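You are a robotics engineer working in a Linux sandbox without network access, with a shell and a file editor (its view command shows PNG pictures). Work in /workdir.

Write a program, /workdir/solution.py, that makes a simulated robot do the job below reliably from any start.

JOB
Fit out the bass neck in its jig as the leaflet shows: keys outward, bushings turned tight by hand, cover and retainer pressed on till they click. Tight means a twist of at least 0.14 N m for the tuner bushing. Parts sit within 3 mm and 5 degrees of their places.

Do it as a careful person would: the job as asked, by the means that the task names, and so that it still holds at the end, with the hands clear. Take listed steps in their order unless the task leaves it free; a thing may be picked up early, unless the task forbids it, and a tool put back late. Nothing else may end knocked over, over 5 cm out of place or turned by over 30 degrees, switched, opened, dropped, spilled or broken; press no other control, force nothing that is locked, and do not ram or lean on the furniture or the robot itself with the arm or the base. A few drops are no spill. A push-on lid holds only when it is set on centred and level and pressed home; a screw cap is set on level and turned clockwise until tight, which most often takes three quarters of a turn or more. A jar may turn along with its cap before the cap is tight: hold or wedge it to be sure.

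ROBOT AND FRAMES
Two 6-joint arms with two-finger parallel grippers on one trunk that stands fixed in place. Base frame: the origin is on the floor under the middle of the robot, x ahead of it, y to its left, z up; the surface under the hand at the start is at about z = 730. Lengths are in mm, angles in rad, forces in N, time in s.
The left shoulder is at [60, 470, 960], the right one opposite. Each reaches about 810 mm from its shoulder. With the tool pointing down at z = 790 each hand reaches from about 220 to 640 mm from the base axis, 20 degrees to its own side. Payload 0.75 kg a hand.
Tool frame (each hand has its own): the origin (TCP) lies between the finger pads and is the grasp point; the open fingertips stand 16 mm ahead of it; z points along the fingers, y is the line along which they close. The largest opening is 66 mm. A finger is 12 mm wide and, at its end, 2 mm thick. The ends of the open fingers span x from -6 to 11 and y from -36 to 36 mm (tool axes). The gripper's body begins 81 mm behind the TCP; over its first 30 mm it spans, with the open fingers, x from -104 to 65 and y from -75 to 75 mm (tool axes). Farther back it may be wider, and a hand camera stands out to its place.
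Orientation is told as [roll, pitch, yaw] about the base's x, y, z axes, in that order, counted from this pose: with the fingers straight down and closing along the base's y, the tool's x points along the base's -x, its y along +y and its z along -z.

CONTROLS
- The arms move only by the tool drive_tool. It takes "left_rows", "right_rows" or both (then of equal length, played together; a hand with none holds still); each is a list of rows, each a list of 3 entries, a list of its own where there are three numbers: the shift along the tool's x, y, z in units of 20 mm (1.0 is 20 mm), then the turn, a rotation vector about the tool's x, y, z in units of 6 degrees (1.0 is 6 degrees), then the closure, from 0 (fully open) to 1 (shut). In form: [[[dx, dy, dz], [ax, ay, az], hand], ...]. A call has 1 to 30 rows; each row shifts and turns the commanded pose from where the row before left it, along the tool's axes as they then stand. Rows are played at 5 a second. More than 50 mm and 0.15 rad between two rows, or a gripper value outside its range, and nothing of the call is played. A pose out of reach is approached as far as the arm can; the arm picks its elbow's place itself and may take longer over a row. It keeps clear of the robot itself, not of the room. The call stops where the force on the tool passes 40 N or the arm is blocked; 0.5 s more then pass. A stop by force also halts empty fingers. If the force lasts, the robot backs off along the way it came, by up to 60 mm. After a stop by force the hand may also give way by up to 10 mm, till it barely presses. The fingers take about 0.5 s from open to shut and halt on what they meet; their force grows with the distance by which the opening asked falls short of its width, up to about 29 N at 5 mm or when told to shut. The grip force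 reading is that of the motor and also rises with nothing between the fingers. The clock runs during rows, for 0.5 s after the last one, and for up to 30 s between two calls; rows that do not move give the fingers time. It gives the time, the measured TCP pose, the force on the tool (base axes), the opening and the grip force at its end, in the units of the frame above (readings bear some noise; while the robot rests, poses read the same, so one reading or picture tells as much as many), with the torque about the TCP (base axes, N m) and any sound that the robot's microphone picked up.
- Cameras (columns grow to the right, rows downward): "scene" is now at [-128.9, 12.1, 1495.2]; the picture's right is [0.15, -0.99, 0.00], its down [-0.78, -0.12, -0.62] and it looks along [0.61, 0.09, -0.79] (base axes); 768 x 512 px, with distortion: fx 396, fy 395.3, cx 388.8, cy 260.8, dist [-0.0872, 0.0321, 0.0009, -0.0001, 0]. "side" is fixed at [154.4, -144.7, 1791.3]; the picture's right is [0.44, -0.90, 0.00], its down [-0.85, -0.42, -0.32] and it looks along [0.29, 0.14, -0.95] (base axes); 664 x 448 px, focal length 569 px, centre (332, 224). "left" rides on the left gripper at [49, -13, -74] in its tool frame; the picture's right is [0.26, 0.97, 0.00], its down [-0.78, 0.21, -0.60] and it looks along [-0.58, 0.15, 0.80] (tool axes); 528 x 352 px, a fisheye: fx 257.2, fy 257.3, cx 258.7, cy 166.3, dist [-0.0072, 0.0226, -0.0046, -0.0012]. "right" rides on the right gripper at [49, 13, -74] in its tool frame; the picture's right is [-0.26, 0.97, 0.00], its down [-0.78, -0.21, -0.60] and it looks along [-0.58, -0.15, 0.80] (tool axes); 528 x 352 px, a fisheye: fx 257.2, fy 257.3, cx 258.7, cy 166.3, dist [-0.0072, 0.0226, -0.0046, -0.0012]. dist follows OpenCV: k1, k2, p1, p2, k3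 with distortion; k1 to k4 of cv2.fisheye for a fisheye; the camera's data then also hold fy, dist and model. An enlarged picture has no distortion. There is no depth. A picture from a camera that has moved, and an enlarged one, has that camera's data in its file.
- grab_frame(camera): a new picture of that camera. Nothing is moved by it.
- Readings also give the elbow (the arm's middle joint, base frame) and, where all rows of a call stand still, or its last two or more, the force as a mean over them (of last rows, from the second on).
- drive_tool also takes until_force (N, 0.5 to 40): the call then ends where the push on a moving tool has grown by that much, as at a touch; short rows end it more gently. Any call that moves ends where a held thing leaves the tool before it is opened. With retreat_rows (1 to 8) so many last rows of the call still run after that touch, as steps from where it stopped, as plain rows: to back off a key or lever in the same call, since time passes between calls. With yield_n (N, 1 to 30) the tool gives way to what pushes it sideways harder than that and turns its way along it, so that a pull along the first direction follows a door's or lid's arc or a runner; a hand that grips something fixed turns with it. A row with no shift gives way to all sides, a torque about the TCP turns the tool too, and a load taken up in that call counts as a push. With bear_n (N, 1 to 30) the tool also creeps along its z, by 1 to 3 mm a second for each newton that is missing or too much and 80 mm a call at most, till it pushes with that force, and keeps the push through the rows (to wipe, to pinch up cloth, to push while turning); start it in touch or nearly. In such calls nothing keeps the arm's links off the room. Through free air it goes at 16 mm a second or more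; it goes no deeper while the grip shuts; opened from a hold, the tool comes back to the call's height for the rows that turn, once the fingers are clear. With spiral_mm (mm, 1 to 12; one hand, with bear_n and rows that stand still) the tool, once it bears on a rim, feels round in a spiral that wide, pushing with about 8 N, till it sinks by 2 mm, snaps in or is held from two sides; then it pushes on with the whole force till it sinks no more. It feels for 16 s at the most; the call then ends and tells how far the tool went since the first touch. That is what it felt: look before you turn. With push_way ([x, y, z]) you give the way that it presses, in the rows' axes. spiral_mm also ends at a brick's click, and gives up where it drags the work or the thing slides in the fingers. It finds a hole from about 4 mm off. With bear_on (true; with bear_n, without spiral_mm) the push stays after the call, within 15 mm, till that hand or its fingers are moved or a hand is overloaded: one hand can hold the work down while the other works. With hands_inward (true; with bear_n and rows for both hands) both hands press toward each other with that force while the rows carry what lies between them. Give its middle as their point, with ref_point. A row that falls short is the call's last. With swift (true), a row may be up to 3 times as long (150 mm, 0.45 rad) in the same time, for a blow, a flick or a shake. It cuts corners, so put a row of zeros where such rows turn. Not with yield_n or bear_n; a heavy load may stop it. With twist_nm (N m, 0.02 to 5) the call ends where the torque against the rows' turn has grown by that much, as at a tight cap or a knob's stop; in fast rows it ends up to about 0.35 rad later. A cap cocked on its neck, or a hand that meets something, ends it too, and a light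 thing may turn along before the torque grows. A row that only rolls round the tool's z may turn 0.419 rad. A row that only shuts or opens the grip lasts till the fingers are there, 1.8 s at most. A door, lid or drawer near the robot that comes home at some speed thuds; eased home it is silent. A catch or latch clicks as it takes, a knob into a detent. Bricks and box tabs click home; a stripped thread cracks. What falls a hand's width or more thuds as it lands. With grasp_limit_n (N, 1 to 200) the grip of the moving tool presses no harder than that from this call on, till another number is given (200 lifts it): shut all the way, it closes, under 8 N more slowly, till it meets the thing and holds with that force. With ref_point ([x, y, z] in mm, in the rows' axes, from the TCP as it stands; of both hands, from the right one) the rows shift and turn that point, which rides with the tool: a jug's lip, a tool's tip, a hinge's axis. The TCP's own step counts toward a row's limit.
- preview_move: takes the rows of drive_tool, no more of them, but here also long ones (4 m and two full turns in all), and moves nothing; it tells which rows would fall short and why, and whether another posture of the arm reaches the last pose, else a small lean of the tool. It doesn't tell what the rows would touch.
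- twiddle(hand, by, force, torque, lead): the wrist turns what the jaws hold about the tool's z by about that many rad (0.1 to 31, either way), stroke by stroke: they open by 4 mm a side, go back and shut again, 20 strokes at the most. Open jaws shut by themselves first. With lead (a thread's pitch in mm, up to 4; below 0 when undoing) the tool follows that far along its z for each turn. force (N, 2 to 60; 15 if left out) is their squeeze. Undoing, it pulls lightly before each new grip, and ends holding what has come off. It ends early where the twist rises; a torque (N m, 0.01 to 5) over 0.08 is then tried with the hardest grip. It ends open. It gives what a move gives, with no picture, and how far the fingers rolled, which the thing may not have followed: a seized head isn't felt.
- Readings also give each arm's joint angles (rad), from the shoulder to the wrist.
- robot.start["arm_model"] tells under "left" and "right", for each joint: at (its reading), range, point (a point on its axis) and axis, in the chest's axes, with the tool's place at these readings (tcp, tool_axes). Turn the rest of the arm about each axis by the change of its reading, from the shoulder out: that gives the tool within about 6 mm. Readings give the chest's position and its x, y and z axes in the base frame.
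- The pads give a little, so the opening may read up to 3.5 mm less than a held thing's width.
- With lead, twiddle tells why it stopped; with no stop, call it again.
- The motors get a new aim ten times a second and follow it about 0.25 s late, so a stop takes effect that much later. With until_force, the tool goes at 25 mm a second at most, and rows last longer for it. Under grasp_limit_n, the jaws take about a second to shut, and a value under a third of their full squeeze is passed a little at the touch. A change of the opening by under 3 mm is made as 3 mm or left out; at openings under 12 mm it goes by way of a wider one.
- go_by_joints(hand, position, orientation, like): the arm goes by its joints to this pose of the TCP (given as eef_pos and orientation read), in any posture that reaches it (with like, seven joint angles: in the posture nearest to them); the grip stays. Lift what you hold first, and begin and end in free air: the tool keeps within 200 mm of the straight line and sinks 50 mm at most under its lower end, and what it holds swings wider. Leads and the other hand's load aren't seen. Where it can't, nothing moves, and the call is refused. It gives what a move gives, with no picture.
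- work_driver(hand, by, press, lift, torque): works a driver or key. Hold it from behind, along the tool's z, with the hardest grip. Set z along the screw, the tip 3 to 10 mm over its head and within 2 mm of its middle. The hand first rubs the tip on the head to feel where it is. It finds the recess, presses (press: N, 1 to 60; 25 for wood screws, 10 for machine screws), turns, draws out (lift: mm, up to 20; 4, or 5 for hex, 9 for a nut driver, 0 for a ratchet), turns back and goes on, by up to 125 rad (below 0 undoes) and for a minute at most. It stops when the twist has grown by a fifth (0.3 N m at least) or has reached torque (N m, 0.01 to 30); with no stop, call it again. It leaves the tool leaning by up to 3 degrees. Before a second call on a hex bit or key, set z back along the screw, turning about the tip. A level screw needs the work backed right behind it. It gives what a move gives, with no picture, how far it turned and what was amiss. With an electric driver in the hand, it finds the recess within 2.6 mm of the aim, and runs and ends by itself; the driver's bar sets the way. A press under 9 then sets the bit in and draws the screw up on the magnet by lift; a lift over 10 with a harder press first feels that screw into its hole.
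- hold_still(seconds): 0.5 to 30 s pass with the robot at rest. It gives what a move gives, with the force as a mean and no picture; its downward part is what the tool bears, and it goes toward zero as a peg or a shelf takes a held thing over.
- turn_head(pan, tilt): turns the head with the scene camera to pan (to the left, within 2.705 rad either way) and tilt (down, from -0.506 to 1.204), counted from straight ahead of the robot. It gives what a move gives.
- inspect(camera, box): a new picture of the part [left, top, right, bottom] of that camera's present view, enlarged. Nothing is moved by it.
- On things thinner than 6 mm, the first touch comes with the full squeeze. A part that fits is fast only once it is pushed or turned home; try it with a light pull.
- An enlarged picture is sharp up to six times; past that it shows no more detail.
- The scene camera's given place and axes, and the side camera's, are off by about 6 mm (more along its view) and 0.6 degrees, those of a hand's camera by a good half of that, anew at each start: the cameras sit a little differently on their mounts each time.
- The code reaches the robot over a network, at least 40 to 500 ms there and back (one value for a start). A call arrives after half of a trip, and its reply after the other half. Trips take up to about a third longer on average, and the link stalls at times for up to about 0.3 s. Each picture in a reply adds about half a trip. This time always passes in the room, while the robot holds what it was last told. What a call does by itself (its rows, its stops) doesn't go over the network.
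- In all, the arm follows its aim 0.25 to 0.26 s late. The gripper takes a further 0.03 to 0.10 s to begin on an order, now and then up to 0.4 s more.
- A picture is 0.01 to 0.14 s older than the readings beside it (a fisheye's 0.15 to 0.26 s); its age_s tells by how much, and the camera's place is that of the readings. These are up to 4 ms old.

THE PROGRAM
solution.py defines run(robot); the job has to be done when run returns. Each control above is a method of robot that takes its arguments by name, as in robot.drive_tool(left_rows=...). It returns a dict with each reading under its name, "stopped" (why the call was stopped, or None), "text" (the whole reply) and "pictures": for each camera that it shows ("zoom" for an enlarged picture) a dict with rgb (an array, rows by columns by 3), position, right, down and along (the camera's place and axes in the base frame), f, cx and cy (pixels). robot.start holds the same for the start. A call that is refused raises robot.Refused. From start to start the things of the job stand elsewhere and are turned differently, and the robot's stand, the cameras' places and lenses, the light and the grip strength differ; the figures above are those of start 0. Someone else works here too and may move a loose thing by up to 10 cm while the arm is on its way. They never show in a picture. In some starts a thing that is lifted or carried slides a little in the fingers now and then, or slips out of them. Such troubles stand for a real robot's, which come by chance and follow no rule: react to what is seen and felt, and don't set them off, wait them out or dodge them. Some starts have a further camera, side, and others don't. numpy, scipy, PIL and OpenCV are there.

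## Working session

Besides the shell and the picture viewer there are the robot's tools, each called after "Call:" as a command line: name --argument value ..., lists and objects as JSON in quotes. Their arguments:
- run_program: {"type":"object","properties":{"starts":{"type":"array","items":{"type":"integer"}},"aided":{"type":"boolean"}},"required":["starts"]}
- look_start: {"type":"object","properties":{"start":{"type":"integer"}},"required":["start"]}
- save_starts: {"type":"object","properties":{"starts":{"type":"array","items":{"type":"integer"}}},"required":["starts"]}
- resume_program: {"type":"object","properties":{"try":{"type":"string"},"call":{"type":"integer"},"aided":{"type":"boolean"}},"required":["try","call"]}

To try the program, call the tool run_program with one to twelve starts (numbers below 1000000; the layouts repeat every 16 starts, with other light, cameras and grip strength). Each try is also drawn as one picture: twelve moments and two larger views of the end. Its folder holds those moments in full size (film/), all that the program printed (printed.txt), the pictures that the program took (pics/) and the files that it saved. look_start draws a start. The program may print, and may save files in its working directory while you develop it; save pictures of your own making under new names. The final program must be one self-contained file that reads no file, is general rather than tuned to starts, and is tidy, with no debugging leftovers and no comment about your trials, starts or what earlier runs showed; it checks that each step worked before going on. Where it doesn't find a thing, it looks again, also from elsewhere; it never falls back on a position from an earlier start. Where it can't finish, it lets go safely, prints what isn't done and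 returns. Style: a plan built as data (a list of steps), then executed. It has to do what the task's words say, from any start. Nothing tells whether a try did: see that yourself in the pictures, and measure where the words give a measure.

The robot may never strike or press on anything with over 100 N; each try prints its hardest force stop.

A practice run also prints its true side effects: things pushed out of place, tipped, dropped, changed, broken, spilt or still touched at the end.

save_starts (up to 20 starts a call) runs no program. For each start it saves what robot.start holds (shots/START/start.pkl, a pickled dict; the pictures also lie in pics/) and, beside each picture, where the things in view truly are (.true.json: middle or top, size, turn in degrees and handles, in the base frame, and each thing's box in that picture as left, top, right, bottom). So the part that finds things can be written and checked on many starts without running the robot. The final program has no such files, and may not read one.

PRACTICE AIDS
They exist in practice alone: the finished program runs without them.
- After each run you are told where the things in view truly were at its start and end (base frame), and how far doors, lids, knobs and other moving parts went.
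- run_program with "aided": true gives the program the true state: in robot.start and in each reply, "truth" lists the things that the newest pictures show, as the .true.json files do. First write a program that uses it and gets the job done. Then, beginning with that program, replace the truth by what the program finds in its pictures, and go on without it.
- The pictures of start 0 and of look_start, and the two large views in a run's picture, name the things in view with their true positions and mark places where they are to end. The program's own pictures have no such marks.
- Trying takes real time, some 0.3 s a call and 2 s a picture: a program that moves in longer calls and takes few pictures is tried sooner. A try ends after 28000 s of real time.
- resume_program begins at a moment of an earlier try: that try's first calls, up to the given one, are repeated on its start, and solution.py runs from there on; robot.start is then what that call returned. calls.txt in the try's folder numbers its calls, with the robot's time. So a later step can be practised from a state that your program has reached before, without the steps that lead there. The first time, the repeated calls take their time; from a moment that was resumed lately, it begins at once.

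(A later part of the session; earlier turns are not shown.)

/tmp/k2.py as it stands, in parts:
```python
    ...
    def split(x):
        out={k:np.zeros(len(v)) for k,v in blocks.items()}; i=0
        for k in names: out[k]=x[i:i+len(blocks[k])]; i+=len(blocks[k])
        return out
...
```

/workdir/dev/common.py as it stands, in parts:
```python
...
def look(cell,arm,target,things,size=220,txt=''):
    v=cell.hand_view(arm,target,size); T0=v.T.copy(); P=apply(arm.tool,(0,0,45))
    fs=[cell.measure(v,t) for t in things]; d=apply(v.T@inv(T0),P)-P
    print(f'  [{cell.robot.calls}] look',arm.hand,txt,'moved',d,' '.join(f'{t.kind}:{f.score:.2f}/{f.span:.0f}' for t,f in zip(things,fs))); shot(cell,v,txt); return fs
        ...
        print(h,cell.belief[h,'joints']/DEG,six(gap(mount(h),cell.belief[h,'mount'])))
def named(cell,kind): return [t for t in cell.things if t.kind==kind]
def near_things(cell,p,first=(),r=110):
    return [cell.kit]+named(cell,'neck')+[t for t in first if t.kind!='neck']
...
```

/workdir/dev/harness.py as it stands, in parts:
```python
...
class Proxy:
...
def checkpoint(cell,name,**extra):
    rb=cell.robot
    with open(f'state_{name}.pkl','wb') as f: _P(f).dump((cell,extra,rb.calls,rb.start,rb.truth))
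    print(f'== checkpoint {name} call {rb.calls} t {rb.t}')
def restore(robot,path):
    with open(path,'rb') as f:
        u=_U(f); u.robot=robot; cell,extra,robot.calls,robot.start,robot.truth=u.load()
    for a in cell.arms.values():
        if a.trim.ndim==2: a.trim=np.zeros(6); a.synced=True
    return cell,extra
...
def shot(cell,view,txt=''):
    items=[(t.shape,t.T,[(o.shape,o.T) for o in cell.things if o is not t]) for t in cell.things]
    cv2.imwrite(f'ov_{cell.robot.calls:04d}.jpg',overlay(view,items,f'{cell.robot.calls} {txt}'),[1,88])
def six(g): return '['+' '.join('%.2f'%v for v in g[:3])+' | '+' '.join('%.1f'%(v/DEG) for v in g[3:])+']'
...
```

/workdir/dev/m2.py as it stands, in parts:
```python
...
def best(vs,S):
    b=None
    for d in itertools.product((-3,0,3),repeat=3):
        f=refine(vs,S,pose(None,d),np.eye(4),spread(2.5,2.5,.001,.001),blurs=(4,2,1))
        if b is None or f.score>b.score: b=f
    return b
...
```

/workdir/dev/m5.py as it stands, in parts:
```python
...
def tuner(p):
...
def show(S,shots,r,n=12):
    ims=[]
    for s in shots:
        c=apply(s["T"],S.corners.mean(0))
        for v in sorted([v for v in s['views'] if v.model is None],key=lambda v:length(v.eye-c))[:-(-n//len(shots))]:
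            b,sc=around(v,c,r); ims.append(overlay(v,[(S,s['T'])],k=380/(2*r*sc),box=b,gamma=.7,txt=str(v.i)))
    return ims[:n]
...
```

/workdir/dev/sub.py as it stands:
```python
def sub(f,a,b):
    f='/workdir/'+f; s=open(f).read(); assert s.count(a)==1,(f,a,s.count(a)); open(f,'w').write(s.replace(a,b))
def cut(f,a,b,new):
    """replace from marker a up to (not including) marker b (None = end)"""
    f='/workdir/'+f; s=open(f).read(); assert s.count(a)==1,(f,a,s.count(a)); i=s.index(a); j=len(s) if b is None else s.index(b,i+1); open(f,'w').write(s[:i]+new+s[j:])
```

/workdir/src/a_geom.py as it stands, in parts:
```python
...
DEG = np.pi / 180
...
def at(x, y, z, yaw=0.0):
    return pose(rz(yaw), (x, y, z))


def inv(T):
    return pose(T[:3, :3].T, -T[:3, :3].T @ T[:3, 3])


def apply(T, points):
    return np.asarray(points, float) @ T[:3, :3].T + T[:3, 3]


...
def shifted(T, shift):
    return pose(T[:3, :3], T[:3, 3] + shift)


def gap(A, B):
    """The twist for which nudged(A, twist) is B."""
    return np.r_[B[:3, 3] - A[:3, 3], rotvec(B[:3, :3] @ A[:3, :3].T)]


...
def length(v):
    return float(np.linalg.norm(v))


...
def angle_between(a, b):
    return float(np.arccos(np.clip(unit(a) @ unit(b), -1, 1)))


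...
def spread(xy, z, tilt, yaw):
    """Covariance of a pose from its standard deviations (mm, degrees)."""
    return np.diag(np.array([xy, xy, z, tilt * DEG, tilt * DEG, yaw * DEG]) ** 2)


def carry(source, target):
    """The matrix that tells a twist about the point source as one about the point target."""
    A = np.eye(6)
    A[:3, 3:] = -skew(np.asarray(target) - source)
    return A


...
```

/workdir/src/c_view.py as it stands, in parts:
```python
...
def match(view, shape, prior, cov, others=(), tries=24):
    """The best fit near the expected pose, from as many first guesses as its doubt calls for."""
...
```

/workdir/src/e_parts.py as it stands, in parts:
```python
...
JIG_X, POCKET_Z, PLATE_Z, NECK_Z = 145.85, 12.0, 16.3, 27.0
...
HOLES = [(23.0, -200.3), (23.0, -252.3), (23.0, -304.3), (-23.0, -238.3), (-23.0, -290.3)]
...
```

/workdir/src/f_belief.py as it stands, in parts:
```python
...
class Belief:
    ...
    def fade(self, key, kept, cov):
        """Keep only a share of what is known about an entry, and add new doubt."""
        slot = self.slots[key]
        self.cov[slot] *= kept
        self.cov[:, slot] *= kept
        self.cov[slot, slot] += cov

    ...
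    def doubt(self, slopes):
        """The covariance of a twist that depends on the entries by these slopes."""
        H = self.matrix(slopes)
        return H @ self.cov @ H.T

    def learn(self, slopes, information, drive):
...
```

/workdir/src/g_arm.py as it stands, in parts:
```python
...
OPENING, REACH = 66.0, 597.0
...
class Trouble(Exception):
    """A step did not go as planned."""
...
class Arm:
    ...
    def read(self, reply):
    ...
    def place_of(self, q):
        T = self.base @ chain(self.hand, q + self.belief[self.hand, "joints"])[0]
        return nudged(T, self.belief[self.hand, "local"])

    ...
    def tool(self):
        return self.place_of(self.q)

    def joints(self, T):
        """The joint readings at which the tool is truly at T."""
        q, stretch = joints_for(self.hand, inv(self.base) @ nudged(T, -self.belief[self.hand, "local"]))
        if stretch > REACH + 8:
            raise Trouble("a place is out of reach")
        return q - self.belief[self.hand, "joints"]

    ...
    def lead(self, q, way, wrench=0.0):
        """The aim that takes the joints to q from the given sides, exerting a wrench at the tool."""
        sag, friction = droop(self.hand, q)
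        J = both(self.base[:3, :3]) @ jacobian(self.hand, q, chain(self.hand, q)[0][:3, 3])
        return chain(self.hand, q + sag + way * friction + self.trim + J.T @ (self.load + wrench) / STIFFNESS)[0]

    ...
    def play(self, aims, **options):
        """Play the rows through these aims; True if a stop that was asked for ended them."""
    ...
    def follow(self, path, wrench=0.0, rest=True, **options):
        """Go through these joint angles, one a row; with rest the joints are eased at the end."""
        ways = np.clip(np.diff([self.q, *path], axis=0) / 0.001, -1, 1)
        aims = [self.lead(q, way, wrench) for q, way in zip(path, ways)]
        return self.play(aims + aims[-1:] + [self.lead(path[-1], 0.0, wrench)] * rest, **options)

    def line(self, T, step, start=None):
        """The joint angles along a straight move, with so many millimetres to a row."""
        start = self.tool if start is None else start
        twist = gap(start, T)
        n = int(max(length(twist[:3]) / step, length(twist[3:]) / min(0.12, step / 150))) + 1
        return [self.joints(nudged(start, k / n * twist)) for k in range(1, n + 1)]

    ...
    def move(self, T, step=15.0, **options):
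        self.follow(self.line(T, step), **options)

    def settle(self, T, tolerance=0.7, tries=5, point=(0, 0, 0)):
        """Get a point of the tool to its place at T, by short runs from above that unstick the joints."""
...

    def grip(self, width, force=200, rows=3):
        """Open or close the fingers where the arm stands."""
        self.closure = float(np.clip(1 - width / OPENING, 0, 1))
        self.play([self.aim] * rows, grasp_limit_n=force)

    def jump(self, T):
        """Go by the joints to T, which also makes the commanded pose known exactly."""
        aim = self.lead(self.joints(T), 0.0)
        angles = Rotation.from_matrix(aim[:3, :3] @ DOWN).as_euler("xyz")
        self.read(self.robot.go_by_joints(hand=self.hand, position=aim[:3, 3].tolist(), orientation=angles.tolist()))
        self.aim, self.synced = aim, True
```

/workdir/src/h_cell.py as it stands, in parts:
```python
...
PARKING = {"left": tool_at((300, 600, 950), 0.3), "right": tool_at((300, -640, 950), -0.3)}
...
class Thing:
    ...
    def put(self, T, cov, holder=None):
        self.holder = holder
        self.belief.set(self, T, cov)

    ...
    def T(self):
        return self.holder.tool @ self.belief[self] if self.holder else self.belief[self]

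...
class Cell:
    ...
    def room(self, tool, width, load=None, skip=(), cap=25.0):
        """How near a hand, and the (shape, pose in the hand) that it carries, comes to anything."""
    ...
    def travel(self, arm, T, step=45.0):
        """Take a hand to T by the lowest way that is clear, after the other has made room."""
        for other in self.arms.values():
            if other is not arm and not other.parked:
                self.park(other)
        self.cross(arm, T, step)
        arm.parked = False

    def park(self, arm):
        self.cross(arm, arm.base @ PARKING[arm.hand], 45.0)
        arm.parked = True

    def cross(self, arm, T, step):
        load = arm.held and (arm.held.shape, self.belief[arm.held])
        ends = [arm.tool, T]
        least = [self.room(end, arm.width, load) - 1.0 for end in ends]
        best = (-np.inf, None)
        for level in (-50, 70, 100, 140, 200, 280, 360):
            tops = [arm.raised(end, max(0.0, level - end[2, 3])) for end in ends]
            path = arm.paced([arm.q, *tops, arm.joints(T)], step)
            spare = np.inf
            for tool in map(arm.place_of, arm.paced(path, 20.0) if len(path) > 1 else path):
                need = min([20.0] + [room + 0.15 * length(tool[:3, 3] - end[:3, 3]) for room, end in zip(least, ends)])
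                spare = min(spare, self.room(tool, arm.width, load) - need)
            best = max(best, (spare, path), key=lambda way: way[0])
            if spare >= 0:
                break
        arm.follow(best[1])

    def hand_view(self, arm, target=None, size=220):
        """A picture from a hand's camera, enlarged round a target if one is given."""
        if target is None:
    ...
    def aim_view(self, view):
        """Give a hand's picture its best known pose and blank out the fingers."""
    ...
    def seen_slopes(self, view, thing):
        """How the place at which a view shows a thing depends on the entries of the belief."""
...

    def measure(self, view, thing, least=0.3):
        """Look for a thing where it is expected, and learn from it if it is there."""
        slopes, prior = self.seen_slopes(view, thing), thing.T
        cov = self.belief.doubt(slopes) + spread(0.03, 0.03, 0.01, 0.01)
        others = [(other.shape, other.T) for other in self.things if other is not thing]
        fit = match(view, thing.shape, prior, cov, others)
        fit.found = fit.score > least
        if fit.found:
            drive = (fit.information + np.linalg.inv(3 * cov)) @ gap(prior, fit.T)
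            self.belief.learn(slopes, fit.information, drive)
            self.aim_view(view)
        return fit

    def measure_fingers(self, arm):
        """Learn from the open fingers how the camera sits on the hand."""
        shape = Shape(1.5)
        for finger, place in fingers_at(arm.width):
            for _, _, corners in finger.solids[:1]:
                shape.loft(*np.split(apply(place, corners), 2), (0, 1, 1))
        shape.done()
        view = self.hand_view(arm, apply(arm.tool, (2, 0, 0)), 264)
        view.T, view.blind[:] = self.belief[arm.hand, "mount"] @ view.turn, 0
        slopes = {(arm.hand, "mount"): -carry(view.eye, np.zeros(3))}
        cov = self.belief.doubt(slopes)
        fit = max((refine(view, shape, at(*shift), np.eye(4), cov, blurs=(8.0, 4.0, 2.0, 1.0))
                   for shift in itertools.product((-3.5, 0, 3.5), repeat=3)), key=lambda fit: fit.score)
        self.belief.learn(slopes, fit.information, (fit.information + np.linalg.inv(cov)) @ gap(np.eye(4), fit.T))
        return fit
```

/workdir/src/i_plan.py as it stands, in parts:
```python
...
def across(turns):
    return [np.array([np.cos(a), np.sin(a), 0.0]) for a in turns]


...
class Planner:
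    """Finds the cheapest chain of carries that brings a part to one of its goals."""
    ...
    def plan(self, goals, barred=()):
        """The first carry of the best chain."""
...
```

View /tmp/a.png

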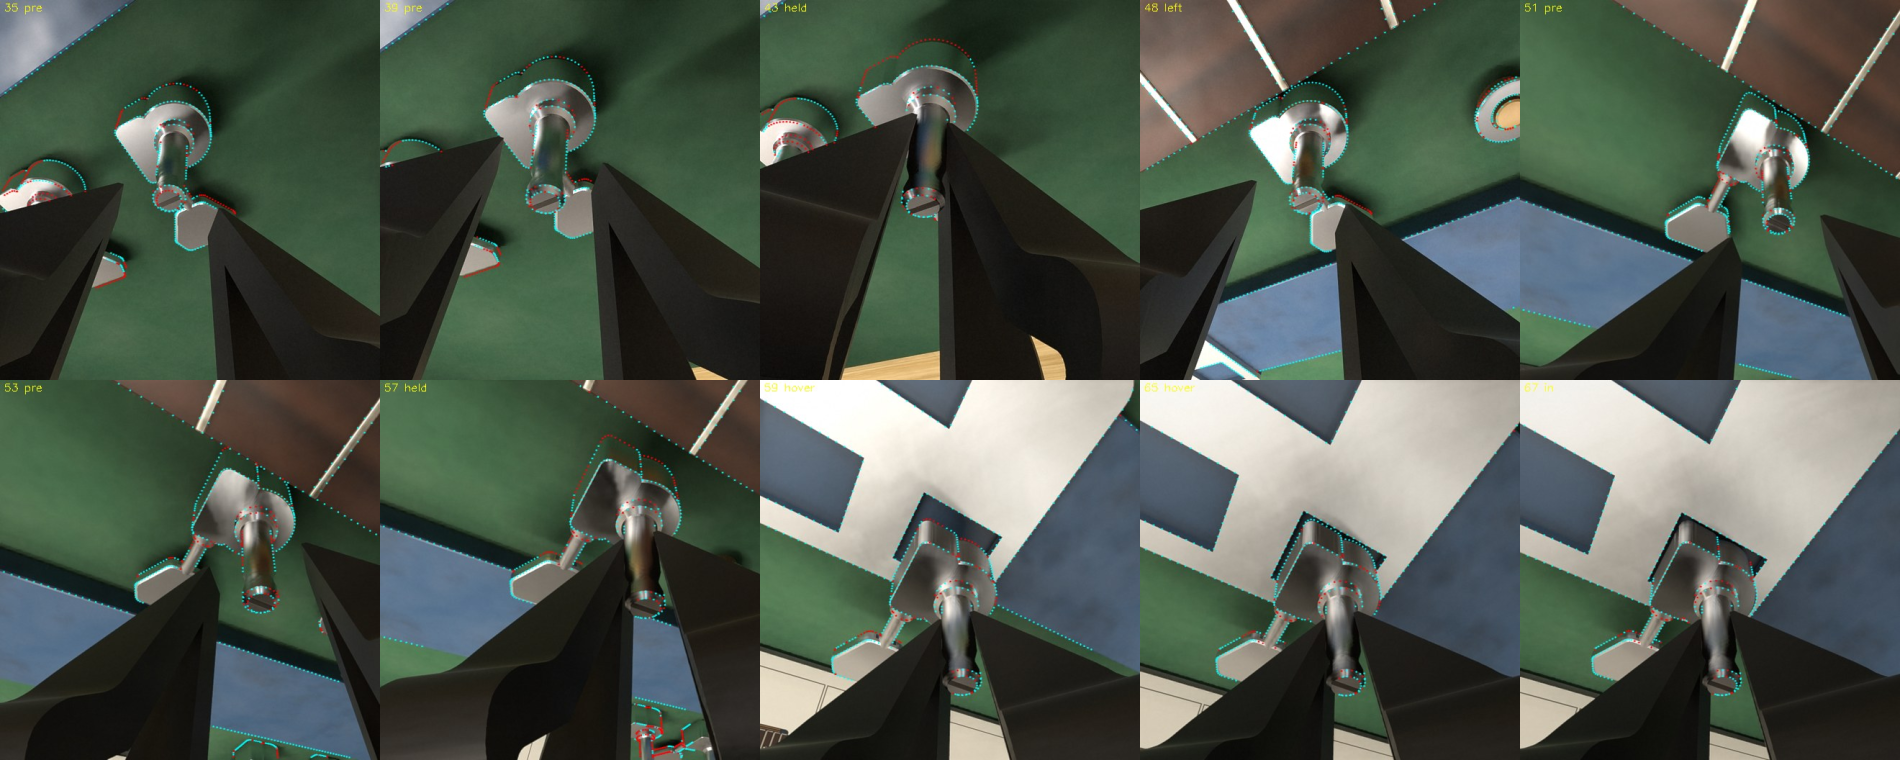

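```bash
cd /workdir; cat > dev/e5.py <<'E'
def run(robot):
    cell,x=restore(Proxy(robot),'/workdir/runs/020_start5/state_hover.pkl'); part,c=x['part'],x['c']; a=c.arm; rng=np.random.default_rng(1)
    aim=lambda h,d=(0,0,0): shifted(c.goal,h*Z+d)@inv(cell.belief[part])
    for trial in range(12):
        d=np.r_[rng.normal(size=2)*.6,0]; t0=cell.robot.t
        a.move(aim(3.5,d),3); s=[six(gap(c.goal,part.T))]
        if trial%3<2:
            F=(3,6)[trial%3]
            for n in range(4):
                if part.T[2,3]-c.goal[2,3]<1.5: break
                r=np.array([.8,1.2,1.6,2,2,2,1.6,1.2,.8,.4,0])*(1+.3*n); an=np.arange(len(r))*1.3+n
                a.follow([a.joints(aim(2,np.array([q*np.cos(w),q*np.sin(w),0]))) for q,w in zip(r,an)],np.r_[0,0,-F,0,0,0]); s.append(str(gap(c.goal,part.T)[:3]))
        else:
            a.play([a.aim]*2,bear_n=8,spiral_mm=3,push_way=(a.tool[:3,:3].T@-Z).tolist()); s.append(str(gap(c.goal,part.T)[:3])); print(a.reply['text'][:10],a.reply['stopped'],[l for l in a.reply['text'].split('\n') if 'spiral' in l or 'touch' in l])
            a.aim=a.lead(a.q,0.)
        print(trial,trial%3,*s,'F',a.force,'t',round(cell.robot.t-t0,1))
        a.move(shifted(a.tool,14*Z),4); a.jump(aim(10)); H=cell.belief[part].copy(); cell.belief.fade(part,1,spread(.5,.5,1,2)); look(cell,a,c.goal[:3,3],near_things(cell,0,[part])); print('    slid',six(gap(H,cell.belief[part])))
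        a.settle(aim(7),.6,2)
E
dev/mk dev/common.py dev/e5.py
```

```text
(no output)
```

Call:
resume_program --try "020_start5" --call 65

```text
start 5: the program ran to its end; ended at 364 s after 85 calls; force stops 0; side effects: bass tuner is still touched; picture: runs/021_start5/film.png
truly, at the start (base frame, mm): bass neck middle [344.0, 45.0, 753.0], turned -90.0 degrees; bass tuner middle [626.0, 381.0, 766.0], turned 45.0 degrees; tuner washer middle [416.0, 275.0, 749.0], turned -90.0 degrees; bass tuner middle [590.0, 278.0, 766.0], turned -90.0 degrees; tuner washer middle [416.0, 219.0, 749.0], turned -90.0 degrees; bass tuner middle [590.0, 216.0, 766.0], turned -90.0 degrees; tuner washer middle [416.0, 163.0, 749.0], turned -90.0 degrees; bass tuner middle [590.0, 154.0, 766.0], turned -90.0 degrees; tuner washer middle [416.0, 107.0, 749.0], turned -90.0 degrees; bass tuner middle [590.0, 92.0, 766.0], turned -90.0 degrees; tuner washer middle [416.0, 51.0, 749.0], turned -90.0 degrees; bone nut middle [358.0, -315.0, 744.0], turned 92.0 degrees; tuner bushing middle [405.0, -327.0, 748.0], turned -4.0 degrees; tuner bushing middle [453.0, -403.0, 748.0], turned -90.0 degrees; tuner bushing middle [504.0, -376.0, 748.0], turned 120.0 degrees; tuner bushing middle [541.0, -403.0, 748.0], turned -90.0 degrees
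truly, at the end (base frame, mm): bass neck middle [344.0, 45.0, 753.0], turned -90.0 degrees; bass tuner middle [626.0, 381.0, 766.0], turned 45.0 degrees; tuner washer middle [416.0, 275.0, 749.0], turned -90.0 degrees; bass tuner middle [535.0, -162.0, 785.0], turned -90.0 degrees; tuner washer middle [416.0, 219.0, 749.0], turned -90.0 degrees; bass tuner middle [590.0, 216.0, 766.0], turned -90.0 degrees; tuner washer middle [416.0, 163.0, 749.0], turned -90.0 degrees; bass tuner middle [590.0, 154.0, 766.0], turned -90.0 degrees; tuner washer middle [416.0, 107.0, 749.0], turned -90.0 degrees; bass tuner middle [590.0, 92.0, 766.0], turned -90.0 degrees; tuner washer middle [416.0, 51.0, 749.0], turned -90.0 degrees; bone nut middle [358.0, -315.0, 744.0], turned 92.0 degrees; tuner bushing middle [405.0, -327.0, 748.0], turned -4.0 degrees; tuner bushing middle [453.0, -403.0, 748.0], turned -90.0 degrees; tuner bushing middle [504.0, -376.0, 748.0], turned 120.0 degrees; tuner bushing middle [541.0, -403.0, 748.0], turned -90.0 degrees
slid [0.14 0.07 0.10 | -0.1 0.3 0.2]
t: 199.5
l None ['the right tool went since the first touch: [1.8, 0.8, -3.3]']
2 2 [2.45 1.01 4.58 | 0.1 -0.2 0.0] [9.62 4.95 1.03] F [-0.66 -0.14  9.26] t 19.7
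  [85] look right  moved [-0.04  0.11 -0.  ] kit:0.96/1310 neck:0.00/0 tuner:0.26/712
    slid [-0.00 0.00 0.00 | -0.0 -0.0 -0.0]
3 0 [-0.92 0.01 3.79 | -0.1 0.0 0.3] [-0.22 -0.33  0.96] F [-1.  -0.2  0.8] t 4.7
  [92] look right  moved [ 0.19 -0.16  0.01] kit:0.97/1471 neck:0.00/0 tuner:0.32/750
    slid [-0.97 -0.16 -1.17 | -1.2 -0.7 -7.8]
4 1 [1.61 0.85 6.58 | 0.2 -0.2 0.1] [ 0.15 -0.56  1.77] [0.12 0.44 1.24] F [2.4 1.  4.5] t 8.3
  [99] look right  moved [-0.2  -0.25 -0.11] kit:0.93/1544 neck:0.00/0 tuner:0.48/693
    slid [1.32 0.18 -1.66 | -3.9 2.3 -5.8]
t: 253.4
l None ['the right tool went since the first touch: [-1.8, -2.1, -3.6]']
5 2 [0.87 1.01 3.76 | 0.2 -0.2 0.0] [4.36 0.9  0.2 ] F [ 0.7  -2.23  9.47] t 19.9
  [106] look right  moved [-0.24  0.22 -0.26] kit:0.96/1358 neck:0.00/0 tuner:0.62/554
    slid [-2.12 -0.47 -1.21 | 2.8 -4.5 -1.8]
6 0 [0.27 0.83 6.33 | 0.1 0.0 -0.0] [ 0.09  0.29 -0.81] F [1.  1.1 0.2] t 4.9
  [113] look right  moved [ 0.24 -0.46  0.2 ] kit:0.95/1558 neck:0.00/0 tuner:0.66/591
    slid [-0.18 0.13 -0.64 | 0.1 -0.9 0.3]
7 1 [1.33 1.31 4.15 | 0.0 -0.2 0.5] [ 0.24 -0.18 -0.22] F [10.2  7.   7.3] t 4.9
  [120] look right  moved [-0.27 -0.19 -0.09] kit:0.95/1556 neck:0.00/0 tuner:0.65/592
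    slid [-0.19 -0.02 -0.22 | 0.0 -0.7 0.5]
t: 305.5
l None ['the right tool went since the first touch: [-0.8, -1.4, -4.1]']
8 2 [0.55 0.68 3.80 | 0.1 -0.1 0.2] [ 1.71  0.74 -0.22] F [-2.76 -0.71  9.04] t 19.3
  [127] look right  moved [0.13 0.13 0.03] kit:0.96/1362 neck:0.00/0 tuner:0.61/526
    slid [-2.33 0.05 0.92 | -0.3 -5.3 -0.8]
9 0 [0.57 0.06 6.45 | -0.1 -0.0 -0.0] [-0.48 -0.37 -0.19] F [-3.8 -4.1 -1.3] t 4.9
  [134] look right  moved [-0.02 -0.26 -0.03] kit:0.97/1490 neck:0.00/0 tuner:0.63/568
    slid [-0.44 0.04 -0.75 | 0.2 -1.1 -0.0]
10 1 [0.39 0.17 2.92 | 0.2 -0.0 0.1] [-0.19 -0.1  -0.4 ] F [7.3 4.8 3.8] t 4.9
  [141] look right  moved [-0.08  0.15 -0.07] kit:0.96/1495 neck:0.00/0 tuner:0.63/569
    slid [0.25 0.02 -0.23 | -0.0 0.1 -0.5]
t: 356.9
l None ['the right tool went since the first touch: [-1.4, -2.0, -3.9]']
11 2 [1.67 0.70 3.91 | 0.0 -0.1 -0.2] [ 2.26  0.88 -0.22] F [-2.38  0.54  9.19] t 19.2
  [148] look right  moved [-0.13 -0.2   0.18] kit:0.93/1595 neck:0.00/0 tuner:0.65/592
    slid [1.60 0.04 -0.38 | -0.1 2.3 -0.6]
```

```bash
cd /workdir; head -12 runs/021_start5/printed.txt; dev/ov 021 66 150 6 310
```

```text
0 0 [-0.01 -0.14 1.71 | -0.2 0.1 -0.0] [-1.16 -0.41  1.66] [-0.75 -0.51  0.62] F [-3.3 -2.4  0. ] t 8.5
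  [71] look right  moved [ 0.03 -0.16 -0.05] kit:0.98/1427 neck:0.00/0 tuner:0.63/851
    slid [-0.85 0.10 0.06 | -0.1 -1.4 0.1]
1 1 [0.35 0.21 3.58 | 0.1 0.1 -0.0] [-0.41 -0.4   0.46] F [5.2 4.4 5.7] t 4.7
  [78] look right  moved [0.16 0.05 0.09] kit:0.97/1403 neck:0.00/0 tuner:0.64/855
    slid [0.14 0.07 0.10 | -0.1 0.3 0.2]
t: 199.5
l None ['the right tool went since the first touch: [1.8, 0.8, -3.3]']
2 2 [2.45 1.01 4.58 | 0.1 -0.2 0.0] [9.62 4.95 1.03] F [-0.66 -0.14  9.26] t 19.7
  [85] look right  moved [-0.04  0.11 -0.  ] kit:0.96/1310 neck:0.00/0 tuner:0.26/712
    slid [-0.00 0.00 0.00 | -0.0 -0.0 -0.0]
3 0 [-0.92 0.01 3.79 | -0.1 0.0 0.3] [-0.22 -0.33  0.96] F [-1.  -0.2  0.8] t 4.7
[71, 78, 85, 92, 99, 106, 113, 120, 127, 134, 141, 148]
```

View /tmp/a.png

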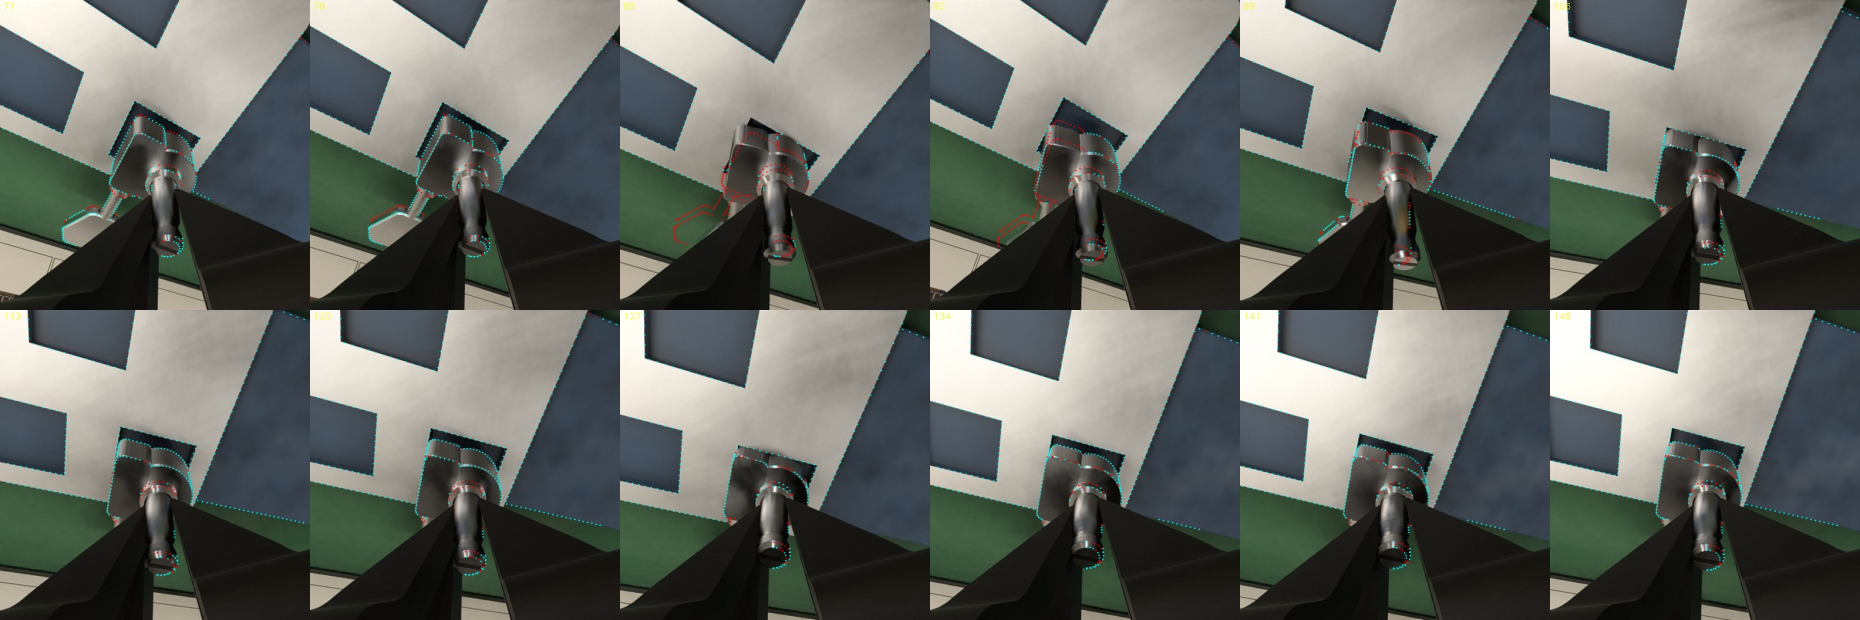

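```bash
cd /workdir
python - <<'E'
exec(open('/workdir/dev/sub.py').read())
cut('src/h_cell.py','    def measure(self','    def measure_fingers','''    def measure(self, view, thing, least=0.4, slide=None):
        """Look for a thing where it is expected, or as far off as it may have slid, and learn from it."""
        slopes, prior = self.seen_slopes(view, thing), thing.T
        cov = self.belief.doubt(slopes) + spread(0.03, 0.03, 0.01, 0.01)
        others = [(other.shape, other.T) for other in self.things if other is not thing]
        fit = match(view, thing.shape, prior, cov, others)
        if slide is not None and fit.score < 0.85:
            wider = cov + slopes[thing] @ slide @ slopes[thing].T
            other = match(view, thing.shape, prior, wider, others)
            if other.score > max(least, fit.score + 0.05):
                fit, cov = other, wider
                self.belief.fade(thing, 1.0, slide)
        fit.found = fit.score > least and fit.span > 120
        if fit.found:
            drive = (fit.information + np.linalg.inv(3 * cov)) @ gap(prior, fit.T)
            self.belief.learn(slopes, fit.information, drive)
            self.aim_view(view)
        return fit

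    def look(self, arm, target, part=None, slide=None, size=220):
        """Take a picture toward a point and get the bearings from it; True if it shows the part."""
        view = self.hand_view(arm, target, size)
        for thing in self.things:
            if thing.kind in ("kit", "neck") and thing is not part:
                self.measure(view, thing, 0.55)
        return part is not None and self.measure(view, part, slide=slide).found

''')
sub('src/h_cell.py','''        arm.parked = True
''','''        arm.jump(arm.base @ PARKING[arm.hand])
        arm.parked = True
''')
sub('src/h_cell.py','''        arm.follow(best[1])
''','''        arm.follow(best[1])
        if not arm.synced:
            arm.jump(T)
''')
sub('src/g_arm.py','''    def grip(self, width, force=200, rows=3):
        """Open or close the fingers where the arm stands."""
        self.closure = float(np.clip(1 - width / OPENING, 0, 1))
        self.play([self.aim] * rows, grasp_limit_n=force)
''','''    def grip(self, width, force=200):
        """Open or close the fingers where the arm stands."""
        self.closure = float(np.clip(1 - width / OPENING, 0, 1))
        self.play([self.aim] * (3 if width else 5), grasp_limit_n=force)
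''')
E
cat > src/j_hands.py <<'E'
# ------------------------------------------------------------------- handling

ON_THE_FLAT = spread(5, 0.1, 0.2, 10)


class Lost(Trouble):
    """A part is not where it was thought to be."""


def pushing(force):
    return np.array([0, 0, -force, 0, 0, 0.0])


def about(point, T, deviations):
    """The covariance of a pose T whose deviations (mm, degrees) are told about another point."""
    A = carry(point, T[:3, 3])
    return A @ np.diag(np.array(deviations) * (1, 1, 1, DEG, DEG, DEG)) ** 2 @ A.T


class Hands(Cell):
    """Picking up, setting down and seating."""

    def opening_for(self, part, job):
        tool = shifted(part.T @ job.grip, 4 * Z)
        widths = np.minimum(OPENING, job.pinch.width + np.array([20.0, 15.0, 10.0, 7.0]))
        return max(widths, key=lambda w: min(self.room(tool, w, skip=[part]), (w - job.pinch.width) / 2, 3.5))

    def pick(self, part, job):
        """Take a part by a grip and lift it; False if it lies otherwise than planned for."""
        arm, expected = job.arm, part.T
        arm.closure = 1 - self.opening_for(part, job) / OPENING
        self.travel(arm, shifted(part.T @ job.grip, 26 * Z))
        if not self.look(arm, part.centre, part, ON_THE_FLAT):
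            raise Lost(f"a {part.kind} is not where it was seen")
        moved = gap(expected, part.T)
        if length(moved[:3]) > 6 or length(moved[3:]) > 10 * DEG:
            return False
        for _ in range(3):
            arm.settle(shifted(part.T @ job.grip, 12 * Z), 1.0, 3)
            if not self.look(arm, part.centre, part, ON_THE_FLAT):
                raise Lost(f"a {part.kind} is not where it was seen")
            arm.move(part.T @ job.grip, 5)
            if length(gap(part.T @ job.grip, arm.tool)[:3]) < 2.2:
                break
        arm.grip(0)
        if abs(arm.width + 1.0 - job.pinch.width) > 2.5:
            arm.grip(job.pinch.width + 16)
            arm.move(shifted(arm.tool, 30 * Z), 8)
            raise Lost(f"the fingers did not close on the {part.kind}")
        inside = inv(arm.tool) @ part.T
        inside[1, 3] -= apply(inside, job.pinch.point)[1]
        part.put(inside, about(apply(inside, job.pinch.point), inside, (1, 0.3, 1, 2, 4, 3)), arm)
        arm.held, arm.job = part, job
        arm.move(shifted(arm.tool, 22 * Z), 6)
        self.check_hold(arm)
        return True

    def check_hold(self, arm, target=None):
        """See how the part sits in the fingers now."""
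        part, inside = arm.held, self.belief[arm.held]
        pivot = apply(inside, arm.job.pinch.point)
        self.belief.fade(part, 1.0, about(pivot, inside, (0.15, 0.03, 0.15, 0.2, 0.5, 0.5)))
        slide = about(pivot, inside, (2.5, 0.3, 2.5, 3, 10, 10))
        if not self.look(arm, part.centre if target is None else target, part, slide):
            raise Lost(f"the {part.kind} is not in the fingers as it should be")

    def holding_at(self, arm, T, rise=0.0):
        """The tool's pose that has the held part at T, or so much above it."""
        return shifted(T, rise * Z) @ inv(self.belief[arm.held])

    def release(self, arm, T, cov):
        """Open the fingers and lift them off the part, which is then expected at T."""
        part = arm.held
        arm.load = np.zeros(6)
        arm.grip(arm.width + 9)
        part.put(T, cov)
        arm.held = None
        arm.move(shifted(arm.tool, 28 * Z), 9)

    def set_down(self, arm, T):
        """Stand the held part on a level place."""
        part = arm.held
        self.travel(arm, self.holding_at(arm, T, 14))
        self.check_hold(arm)
        rise = next((h for h in np.arange(0, 6, 0.5)
                     if self.room(self.holding_at(arm, T, h), arm.width, skip=[part], cap=1.0) > 0), 6.0)
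        arm.move(self.holding_at(arm, T, rise - 0.7), 4)
        self.release(arm, shifted(T, (part.T[:3, 3] - T[:3, 3]) * (1, 1, 0)), spread(1.2, 0.1, 0.2, 3))
        if not self.look(arm, part.centre, part, ON_THE_FLAT):
            raise Lost(f"the {part.kind} did not stay as it was set down")

    def bring(self, part, goals):
        """Get a part into a hand that can take it to one of the goals, regrasping on the way."""
        for _ in range(9):
            job = Planner(self, part).plan(goals)
            if self.pick(part, job):
                if job.final:
                    return job.arm, job.goal
                self.set_down(job.arm, job.goal)
        raise Trouble(f"the {part.kind} could not be brought to its place")

    def seat(self, arm, goal, rim, sink, force=4.0, tip=(0, 0, 0)):
        """Put the held part's tip into its hole. It meets the rim so high above the goal, and must sink so far."""
        part = arm.held

        def height():
            return apply(part.T, tip)[2] - apply(goal, tip)[2]

        self.travel(arm, self.holding_at(arm, goal, rim + 12))
        for attempt in range(4):
            self.check_hold(arm, apply(goal, tip) + rim * Z)
            arm.settle(self.holding_at(arm, goal, rim + 3.5), 0.8, 3, apply(self.belief[part], tip))
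            self.check_hold(arm, apply(goal, tip) + rim * Z)
            arm.move(self.holding_at(arm, goal, rim - 1), 3)
            for round_ in range(4):
                if height() < rim - sink:
                    return
                radii = np.array([0.8, 1.2, 1.6, 2, 2, 2, 1.6, 1.2, 0.8, 0.4, 0]) * (0.8 + 0.25 * round_)
                angles = 1.3 * np.arange(len(radii)) + round_ + attempt
                tool = self.holding_at(arm, goal, rim - sink - 0.3)
                arm.follow([arm.joints(shifted(tool, r * u)) for r, u in zip(radii, across(angles))], pushing(force))
            if height() < rim - sink:
                return
            arm.move(shifted(arm.tool, 12 * Z), 4)
        raise Trouble(f"the {part.kind} does not go in")
E
cat > src/m_job.py <<'E'
# -------------------------------------------------------------------- the job

POCKETS = [at(JIG_X + x, y, POCKET_Z, 0 if x > 0 else np.pi) for x, y in HOLES]
NECK_HOME = at(JIG_X, 0, NECK_Z)


class Fitter(Hands):
    """The steps of the leaflet."""

    def parts(self, kind, fitted=False):
        return [thing for thing in self.things if thing.kind == kind and thing.fitted == fitted]

    def sits(self, arm, part, goal, shift, tilt):
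        """Whether the part is seen to be at its goal."""
        if not self.look(arm, part.centre, part, spread(3, 3, 8, 8)):
            raise Lost(f"the {part.kind} is not seen where it was put")
        miss = gap(goal, part.T)
        return length(miss[:3]) < shift and length(miss[3:5]) < tilt * DEG

    def fit_tuner(self, part):
        taken = [tuner.T[:3, 3] for tuner in self.parts("tuner", True)]
        arm, goal = self.bring(part, [T for T in POCKETS if all(length(T[:3, 3] - p) > 20 for p in taken)])
        self.seat(arm, goal, PLATE_Z - POCKET_Z, 2.3)
        arm.follow(arm.line(self.holding_at(arm, goal), 2), pushing(3))
        self.release(arm, goal, spread(0.5, 1.5, 3, 1.5))
        return self.sits(arm, part, goal, 1.5, 3.5)
E
cat >> dev/harness.py <<'E'
def traced(cls,name,show):
    f=getattr(cls,name)
    def g(s,*a,**k):
        pre=show(s,None,True,*a,**k); r=f(s,*a,**k); show(s,(r,pre),False,*a,**k); return r
    setattr(cls,name,g)
_line=[]
def _measure(s,r,before,view,thing,*a,**k):
    if before: return thing.T.copy()
    f,T0=r
    if f.span>120 or thing.kind not in('kit','neck'): _line.append(f'{thing.kind}:{f.score:.2f}/{f.span:.0f}'+('' if f.found else '!')+(' d'+six(gap(T0,thing.T)) if thing.kind!='kit' and length(gap(T0,thing.T)*[1,1,1,30,30,30])>.8 else ''))
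    s._view=view
def _look(s,r,before,arm,*a,**k):
    if before: _line.clear(); return
    print(f'  [{s.robot.calls}] look {arm.hand[0]}',*_line); shot(s,s._view); del s._view
def _settle(s,r,before,T,*a,**k):
    if before: return s.robot.calls
    print(f'  [{s.robot.calls}] settle {s.robot.calls-r[1]}x',gap(T,s.tool)[:3])
def _move(s,r,before,T,*a,**k):
    if not before: print(f'  [{s.robot.calls}] move',gap(T,s.tool)[:3],'F',s.force)
def _follow(s,r,before,path,wrench=0.,*a,**k):
    if not before and np.any(wrench): print(f'  [{s.robot.calls}] push',gap(s.place_of(path[-1]),s.tool)[:3],'F',s.force)
def _grip(s,r,before,w,*a,**k):
    if not before: print(f'  [{s.robot.calls}] grip {w:.0f} ->',s.width,s.reply[s.hand+'_finger_force'])
def _plan(s,r,before,*a,**k):
    if before: return time.process_time()
    c=r[0]; U=s.part.T@c.grip; V=c.goal@c.grip; tl=lambda U:round(angle_between(U[:3,2],-Z)/DEG*np.sign(-U[2,0]))
    print(f'[{s.cell.robot.calls}] t={s.cell.robot.t} plan {s.part.kind} {c.arm.hand} n={c.count} from',s.part.T[:3,3].round(),'to',c.goal[:3,3].round(),f'tilt {tl(U)} {tl(V)} w={c.pinch.width} d={c.pinch.depth} cpu {time.process_time()-r[1]:.1f}')
for _c,_n,_f in ((Cell,'measure',_measure),(Cell,'look',_look),(Arm,'settle',_settle),(Arm,'move',_move),(Arm,'follow',_follow),(Arm,'grip',_grip),(Planner,'plan',_plan)): traced(_c,_n,_f)
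import builtins
_log=[]
def print(*a,**k):
    if not _log: _log.append(open('log.txt','w',buffering=1))
    builtins.print(*a,**k,file=_log[0])
    if str(a[0]).startswith(('==','!!')): builtins.print(*a,**k)
E
python - <<'E'
s=open('/workdir/dev/common.py').read(); s=s[:s.index('def named')]; open('/workdir/dev/common.py','w').write(s)
E
cat > dev/e6.py <<'E'
def run(robot):
    cell,_=restore(Proxy(robot),'/workdir/runs/016_start5/state_cal.pkl'); cell.__class__=Fitter
    for part in sorted(cell.parts('tuner'),key=lambda t:t.T[1,3]):
        for k in range(3):
            part.fitted=cell.fit_tuner(part); print('== tuner',part.fitted,part.T[:3,3],cell.robot.t)
            if part.fitted: break
    checkpoint(cell,'tuners')
E
dev/mk dev/common.py dev/e6.py
```

```text
(no output)
```

Call:
resume_program --try "016_start5" --call 33

```text
start 5: the program ran to its end; ended at 579 s after 213 calls; force stops 0; side effects: none; picture: runs/022_start5/film.png
truly, at the start (base frame, mm): bass neck middle [344.0, 45.0, 753.0], turned -90.0 degrees; bass tuner middle [626.0, 381.0, 766.0], turned 45.0 degrees; tuner washer middle [416.0, 275.0, 749.0], turned -90.0 degrees; bass tuner middle [590.0, 278.0, 766.0], turned -90.0 degrees; tuner washer middle [416.0, 219.0, 749.0], turned -90.0 degrees; bass tuner middle [590.0, 216.0, 766.0], turned -90.0 degrees; tuner washer middle [416.0, 163.0, 749.0], turned -90.0 degrees; bass tuner middle [590.0, 154.0, 766.0], turned -90.0 degrees; tuner washer middle [416.0, 107.0, 749.0], turned -90.0 degrees; bass tuner middle [590.0, 92.0, 766.0], turned -90.0 degrees; tuner washer middle [416.0, 51.0, 749.0], turned -90.0 degrees; bone nut middle [358.0, -315.0, 744.0], turned 92.0 degrees; tuner bushing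 middle [405.0, -327.0, 748.0], turned -4.0 degrees; tuner bushing middle [453.0, -403.0, 748.0], turned -90.0 degrees; tuner bushing middle [504.0, -376.0, 748.0], turned 120.0 degrees; tuner bushing middle [541.0, -403.0, 748.0], turned -90.0 degrees
truly, at the end (base frame, mm): bass neck middle [344.0, 45.0, 753.0], turned -90.0 degrees; bass tuner middle [446.0, -186.0, 778.0], turned 90.0 degrees; tuner washer middle [416.0, 275.0, 749.0], turned -90.0 degrees; bass tuner middle [446.0, -238.0, 778.0], turned 90.0 degrees; tuner washer middle [416.0, 219.0, 749.0], turned -90.0 degrees; bass tuner middle [535.0, -162.0, 778.0], turned -90.0 degrees; tuner washer middle [416.0, 163.0, 749.0], turned -90.0 degrees; bass tuner middle [535.0, -214.0, 778.0], turned -90.0 degrees; tuner washer middle [416.0, 107.0, 749.0], turned -90.0 degrees; bass tuner middle [535.0, -266.0, 778.0], turned -90.0 degrees; tuner washer middle [416.0, 51.0, 749.0], turned -90.0 degrees; bone nut middle [358.0, -315.0, 744.0], turned 92.0 degrees; tuner bushing middle [405.0, -327.0, 748.0], turned -4.0 degrees; tuner bushing middle [453.0, -403.0, 748.0], turned -90.0 degrees; tuner bushing middle [504.0, -376.0, 748.0], turned 120.0 degrees; tuner bushing middle [541.0, -403.0, 748.0], turned -90.0 degrees
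== tuner True [ 168.86 -303.95   11.6 ] 165.9
== tuner True [ 168.96 -252.35   11.46] 274.0
== tuner True [ 168.84 -200.36   11.86] 363.5
== tuner True [ 122.87 -289.88   12.44] 464.4
== tuner True [ 122.6  -238.69   12.04] 578.8
== checkpoint tuners call 246 t 578.8
```

```bash
cd /workdir; sed -n '/plan tuner/,$p' runs/022_start5/log.txt | sed -n 28,100p | cut -c1-150; ls -la --time-style=full-iso runs/022_start5/{solution.py,log.txt} | cut -c30-
```

```text
  [67] grip 17 -> 17.2 0.0
  [68] move [-0.4  -0.56 -2.3 ] F [-2.8 -2.  -1.6]
  [69] look r kit:0.98/997 tuner:0.71/1019
== tuner True [ 168.86 -303.95   11.6 ] 165.9
[69] t=165.9 plan tuner left n=2 from [225. 116.   0.] to [ 45. -53.   0.] tilt 15 15 w=9.2 d=8 cpu 0.2
  [73] look l tuner:0.72/993 d[-1.10 0.92 0.05 | -0.0 0.1 -0.3]
  [74] settle 1x [-0.23  0.17  1.64]
  [75] look l tuner:0.71/999
  [76] move [ 1.78 -1.26  1.08] F [ 3.1 -2.5 -0.9]
  [77] settle 1x [-0.05 -0.56  0.09]
  [78] look l tuner:0.71/998
  [79] move [-0.01 -0.21 -1.55] F [ 5.7 -3.2 -1. ]
  [80] grip 0 -> 8.2 30.3
  [81] move [-0.81  0.67 -3.98] F [ 1.6 -0.7 -2. ]
  [82] look l tuner:0.65/648 d[-0.02 -0.04 0.48 | -0.1 -0.8 0.9]
  [84] look l kit:0.92/171 neck:0.85/228 tuner:0.66/637
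  [85] move [0.01 0.06 1.6 ] F [-1.9  3.7  0.2]
  [86] grip 17 -> 17.2 0.1
  [87] move [-0.24  1.8  -3.73] F [ 1.3 -2.  -1.2]
  [88] look l kit:0.95/422 neck:0.83/420 tuner:0.67/916 d[0.03 -0.58 0.01 | -0.1 0.2 -1.2]
[88] t=211.3 plan tuner right n=1 from [ 45. -54.   0.] to [ 169. -252.   12.] tilt 10 10 w=9.2 d=8 cpu 0.0
  [92] look r kit:0.94/314 neck:0.84/348 tuner:0.67/1029 d[5.57 4.54 -0.06 | 0.1 -0.2 -4.8]
[92] t=225.9 plan tuner right n=1 from [ 50. -49.  -0.] to [ 169. -252.   12.] tilt 10 10 w=9.2 d=8 cpu 0.0
  [94] look r kit:0.93/295 neck:0.83/282 tuner:0.68/1081
  [97] settle 3x [-0.71  0.25 -1.26]
  [98] look r kit:0.92/304 neck:0.79/218 tuner:0.64/1133
  [99] move [ 1.29 -0.32 -0.66] F [ 3.5  4.5 -0.6]
  [100] grip 0 -> 8.2 30.1
  [101] move [ 0.19 -0.26 -4.16] F [ 2.3  4.1 -1.8]
  [102] look r kit:0.88/167 neck:0.84/151 tuner:0.65/958
  [104] look r kit:0.97/1706 tuner:0.64/952
  [107] settle 3x [ 1.01 -0.06 -0.1 ]
  [108] look r kit:0.98/1572 tuner:0.67/946
  [109] move [1.94 1.44 0.78] F [ 0.5  0.8 -0.7]
  [110] push [0.12 0.39 1.  ] F [ 1.5  0.7 -0.1]
  [111] push [-0.13 -0.17 -2.  ] F [6.  4.3 6.5]
  [112] push [-0.22 -0.18 -0.21] F [0.5 1.2 1.2]
  [113] grip 17 -> 17.2 0.0
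  [114] move [ 0.17 -0.59 -2.47] F [ 0.3 -1.1 -2.2]
  [115] look r kit:0.97/1277 tuner:0.67/1042
== tuner True [ 168.96 -252.35   11.46] 274.0
[115] t=274.0 plan tuner left n=2 from [225. 178.   0.] to [ 45. -53.   0.] tilt 10 10 w=9.2 d=8 cpu 0.2
  [119] look l tuner:0.72/957 d[-0.94 0.84 0.05 | -0.0 0.1 -0.2]
  [120] settle 1x [ 0.06 -0.06  0.57]
  [121] look l tuner:0.72/1014
  [122] move [-0.04  0.77 -1.2 ] F [-3.   0.8 -0.1]
  [123] grip 0 -> 8.2 30.0
  [124] move [-0.03  0.01 -4.56] F [ 3.8 -0.9 -2.8]
  [125] look l tuner:0.66/630 d[-0.45 -0.30 0.58 | -0.4 0.1 0.9]
  [127] look l kit:0.94/195 neck:0.80/189 tuner:0.68/635
  [128] move [ 1.69 -1.53  1.41] F [ 5.2 -5.9  3.6]
  [129] grip 17 -> 17.2 0.1
  [130] move [-1.15 -0.03 -1.25] F [ 2.9 -3.4 -0.3]
  [131] look l kit:0.92/362 neck:0.81/388 tuner:0.67/861
[131] t=310.6 plan tuner right n=1 from [ 47. -55.  -0.] to [ 169. -200.   12.] tilt 10 10 w=9.2 d=8 cpu 0.0
  [135] look r kit:0.92/245 neck:0.85/390 tuner:0.67/939 d[2.33 0.50 -0.10 | -0.0 0.1 -0.0]
  [138] settle 3x [-0.91  0.76  0.18]
  [139] look r kit:0.92/241 neck:0.83/286 tuner:0.61/1041
  [140] move [-1.39  0.36 -1.59] F [-3.2 -4.4 -0.6]
  [141] grip 0 -> 8.2 30.0
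  [142] move [-0.45  0.39 -1.84] F [ 0.1  0.4 -1.5]
  [143] look r kit:0.90/126 neck:0.85/161 tuner:0.64/820 d[0.58 0.43 1.08 | 0.3 -0.6 -0.3]
  [145] look r kit:0.97/1331 tuner:0.60/796
  [148] settle 3x [0.51 0.   0.98]
  [149] look r kit:0.97/1341 tuner:0.63/787
  [150] move [0.99 1.04 0.71] F [1.6 2.1 1.3]
  [151] push [ 0.03  0.05 -1.34] F [5.1 2.6 6.5]
  [152] push [0.07 0.19 0.43] F [-5.2 -3.5  2.7]
  [153] grip 17 -> 17.2 0.1
  [154] move [-0.05  0.3  -3.16] F [ 5.5  4.6 -1. ]
  [155] look r kit:0.97/1159 tuner:0.64/979
== tuner True [ 168.84 -200.36   11.86] 363.5
[155] t=363.5 plan tuner left n=2 from [225. 240.   0.] to [ 45. -53.   0.] tilt 10 10 w=9.2 d=8 cpu 0.4
2 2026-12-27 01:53:09.241651846 +0000 runs/022_start5/log.txt
0 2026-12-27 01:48:12.584317849 +0000 runs/022_start5/solution.py
```

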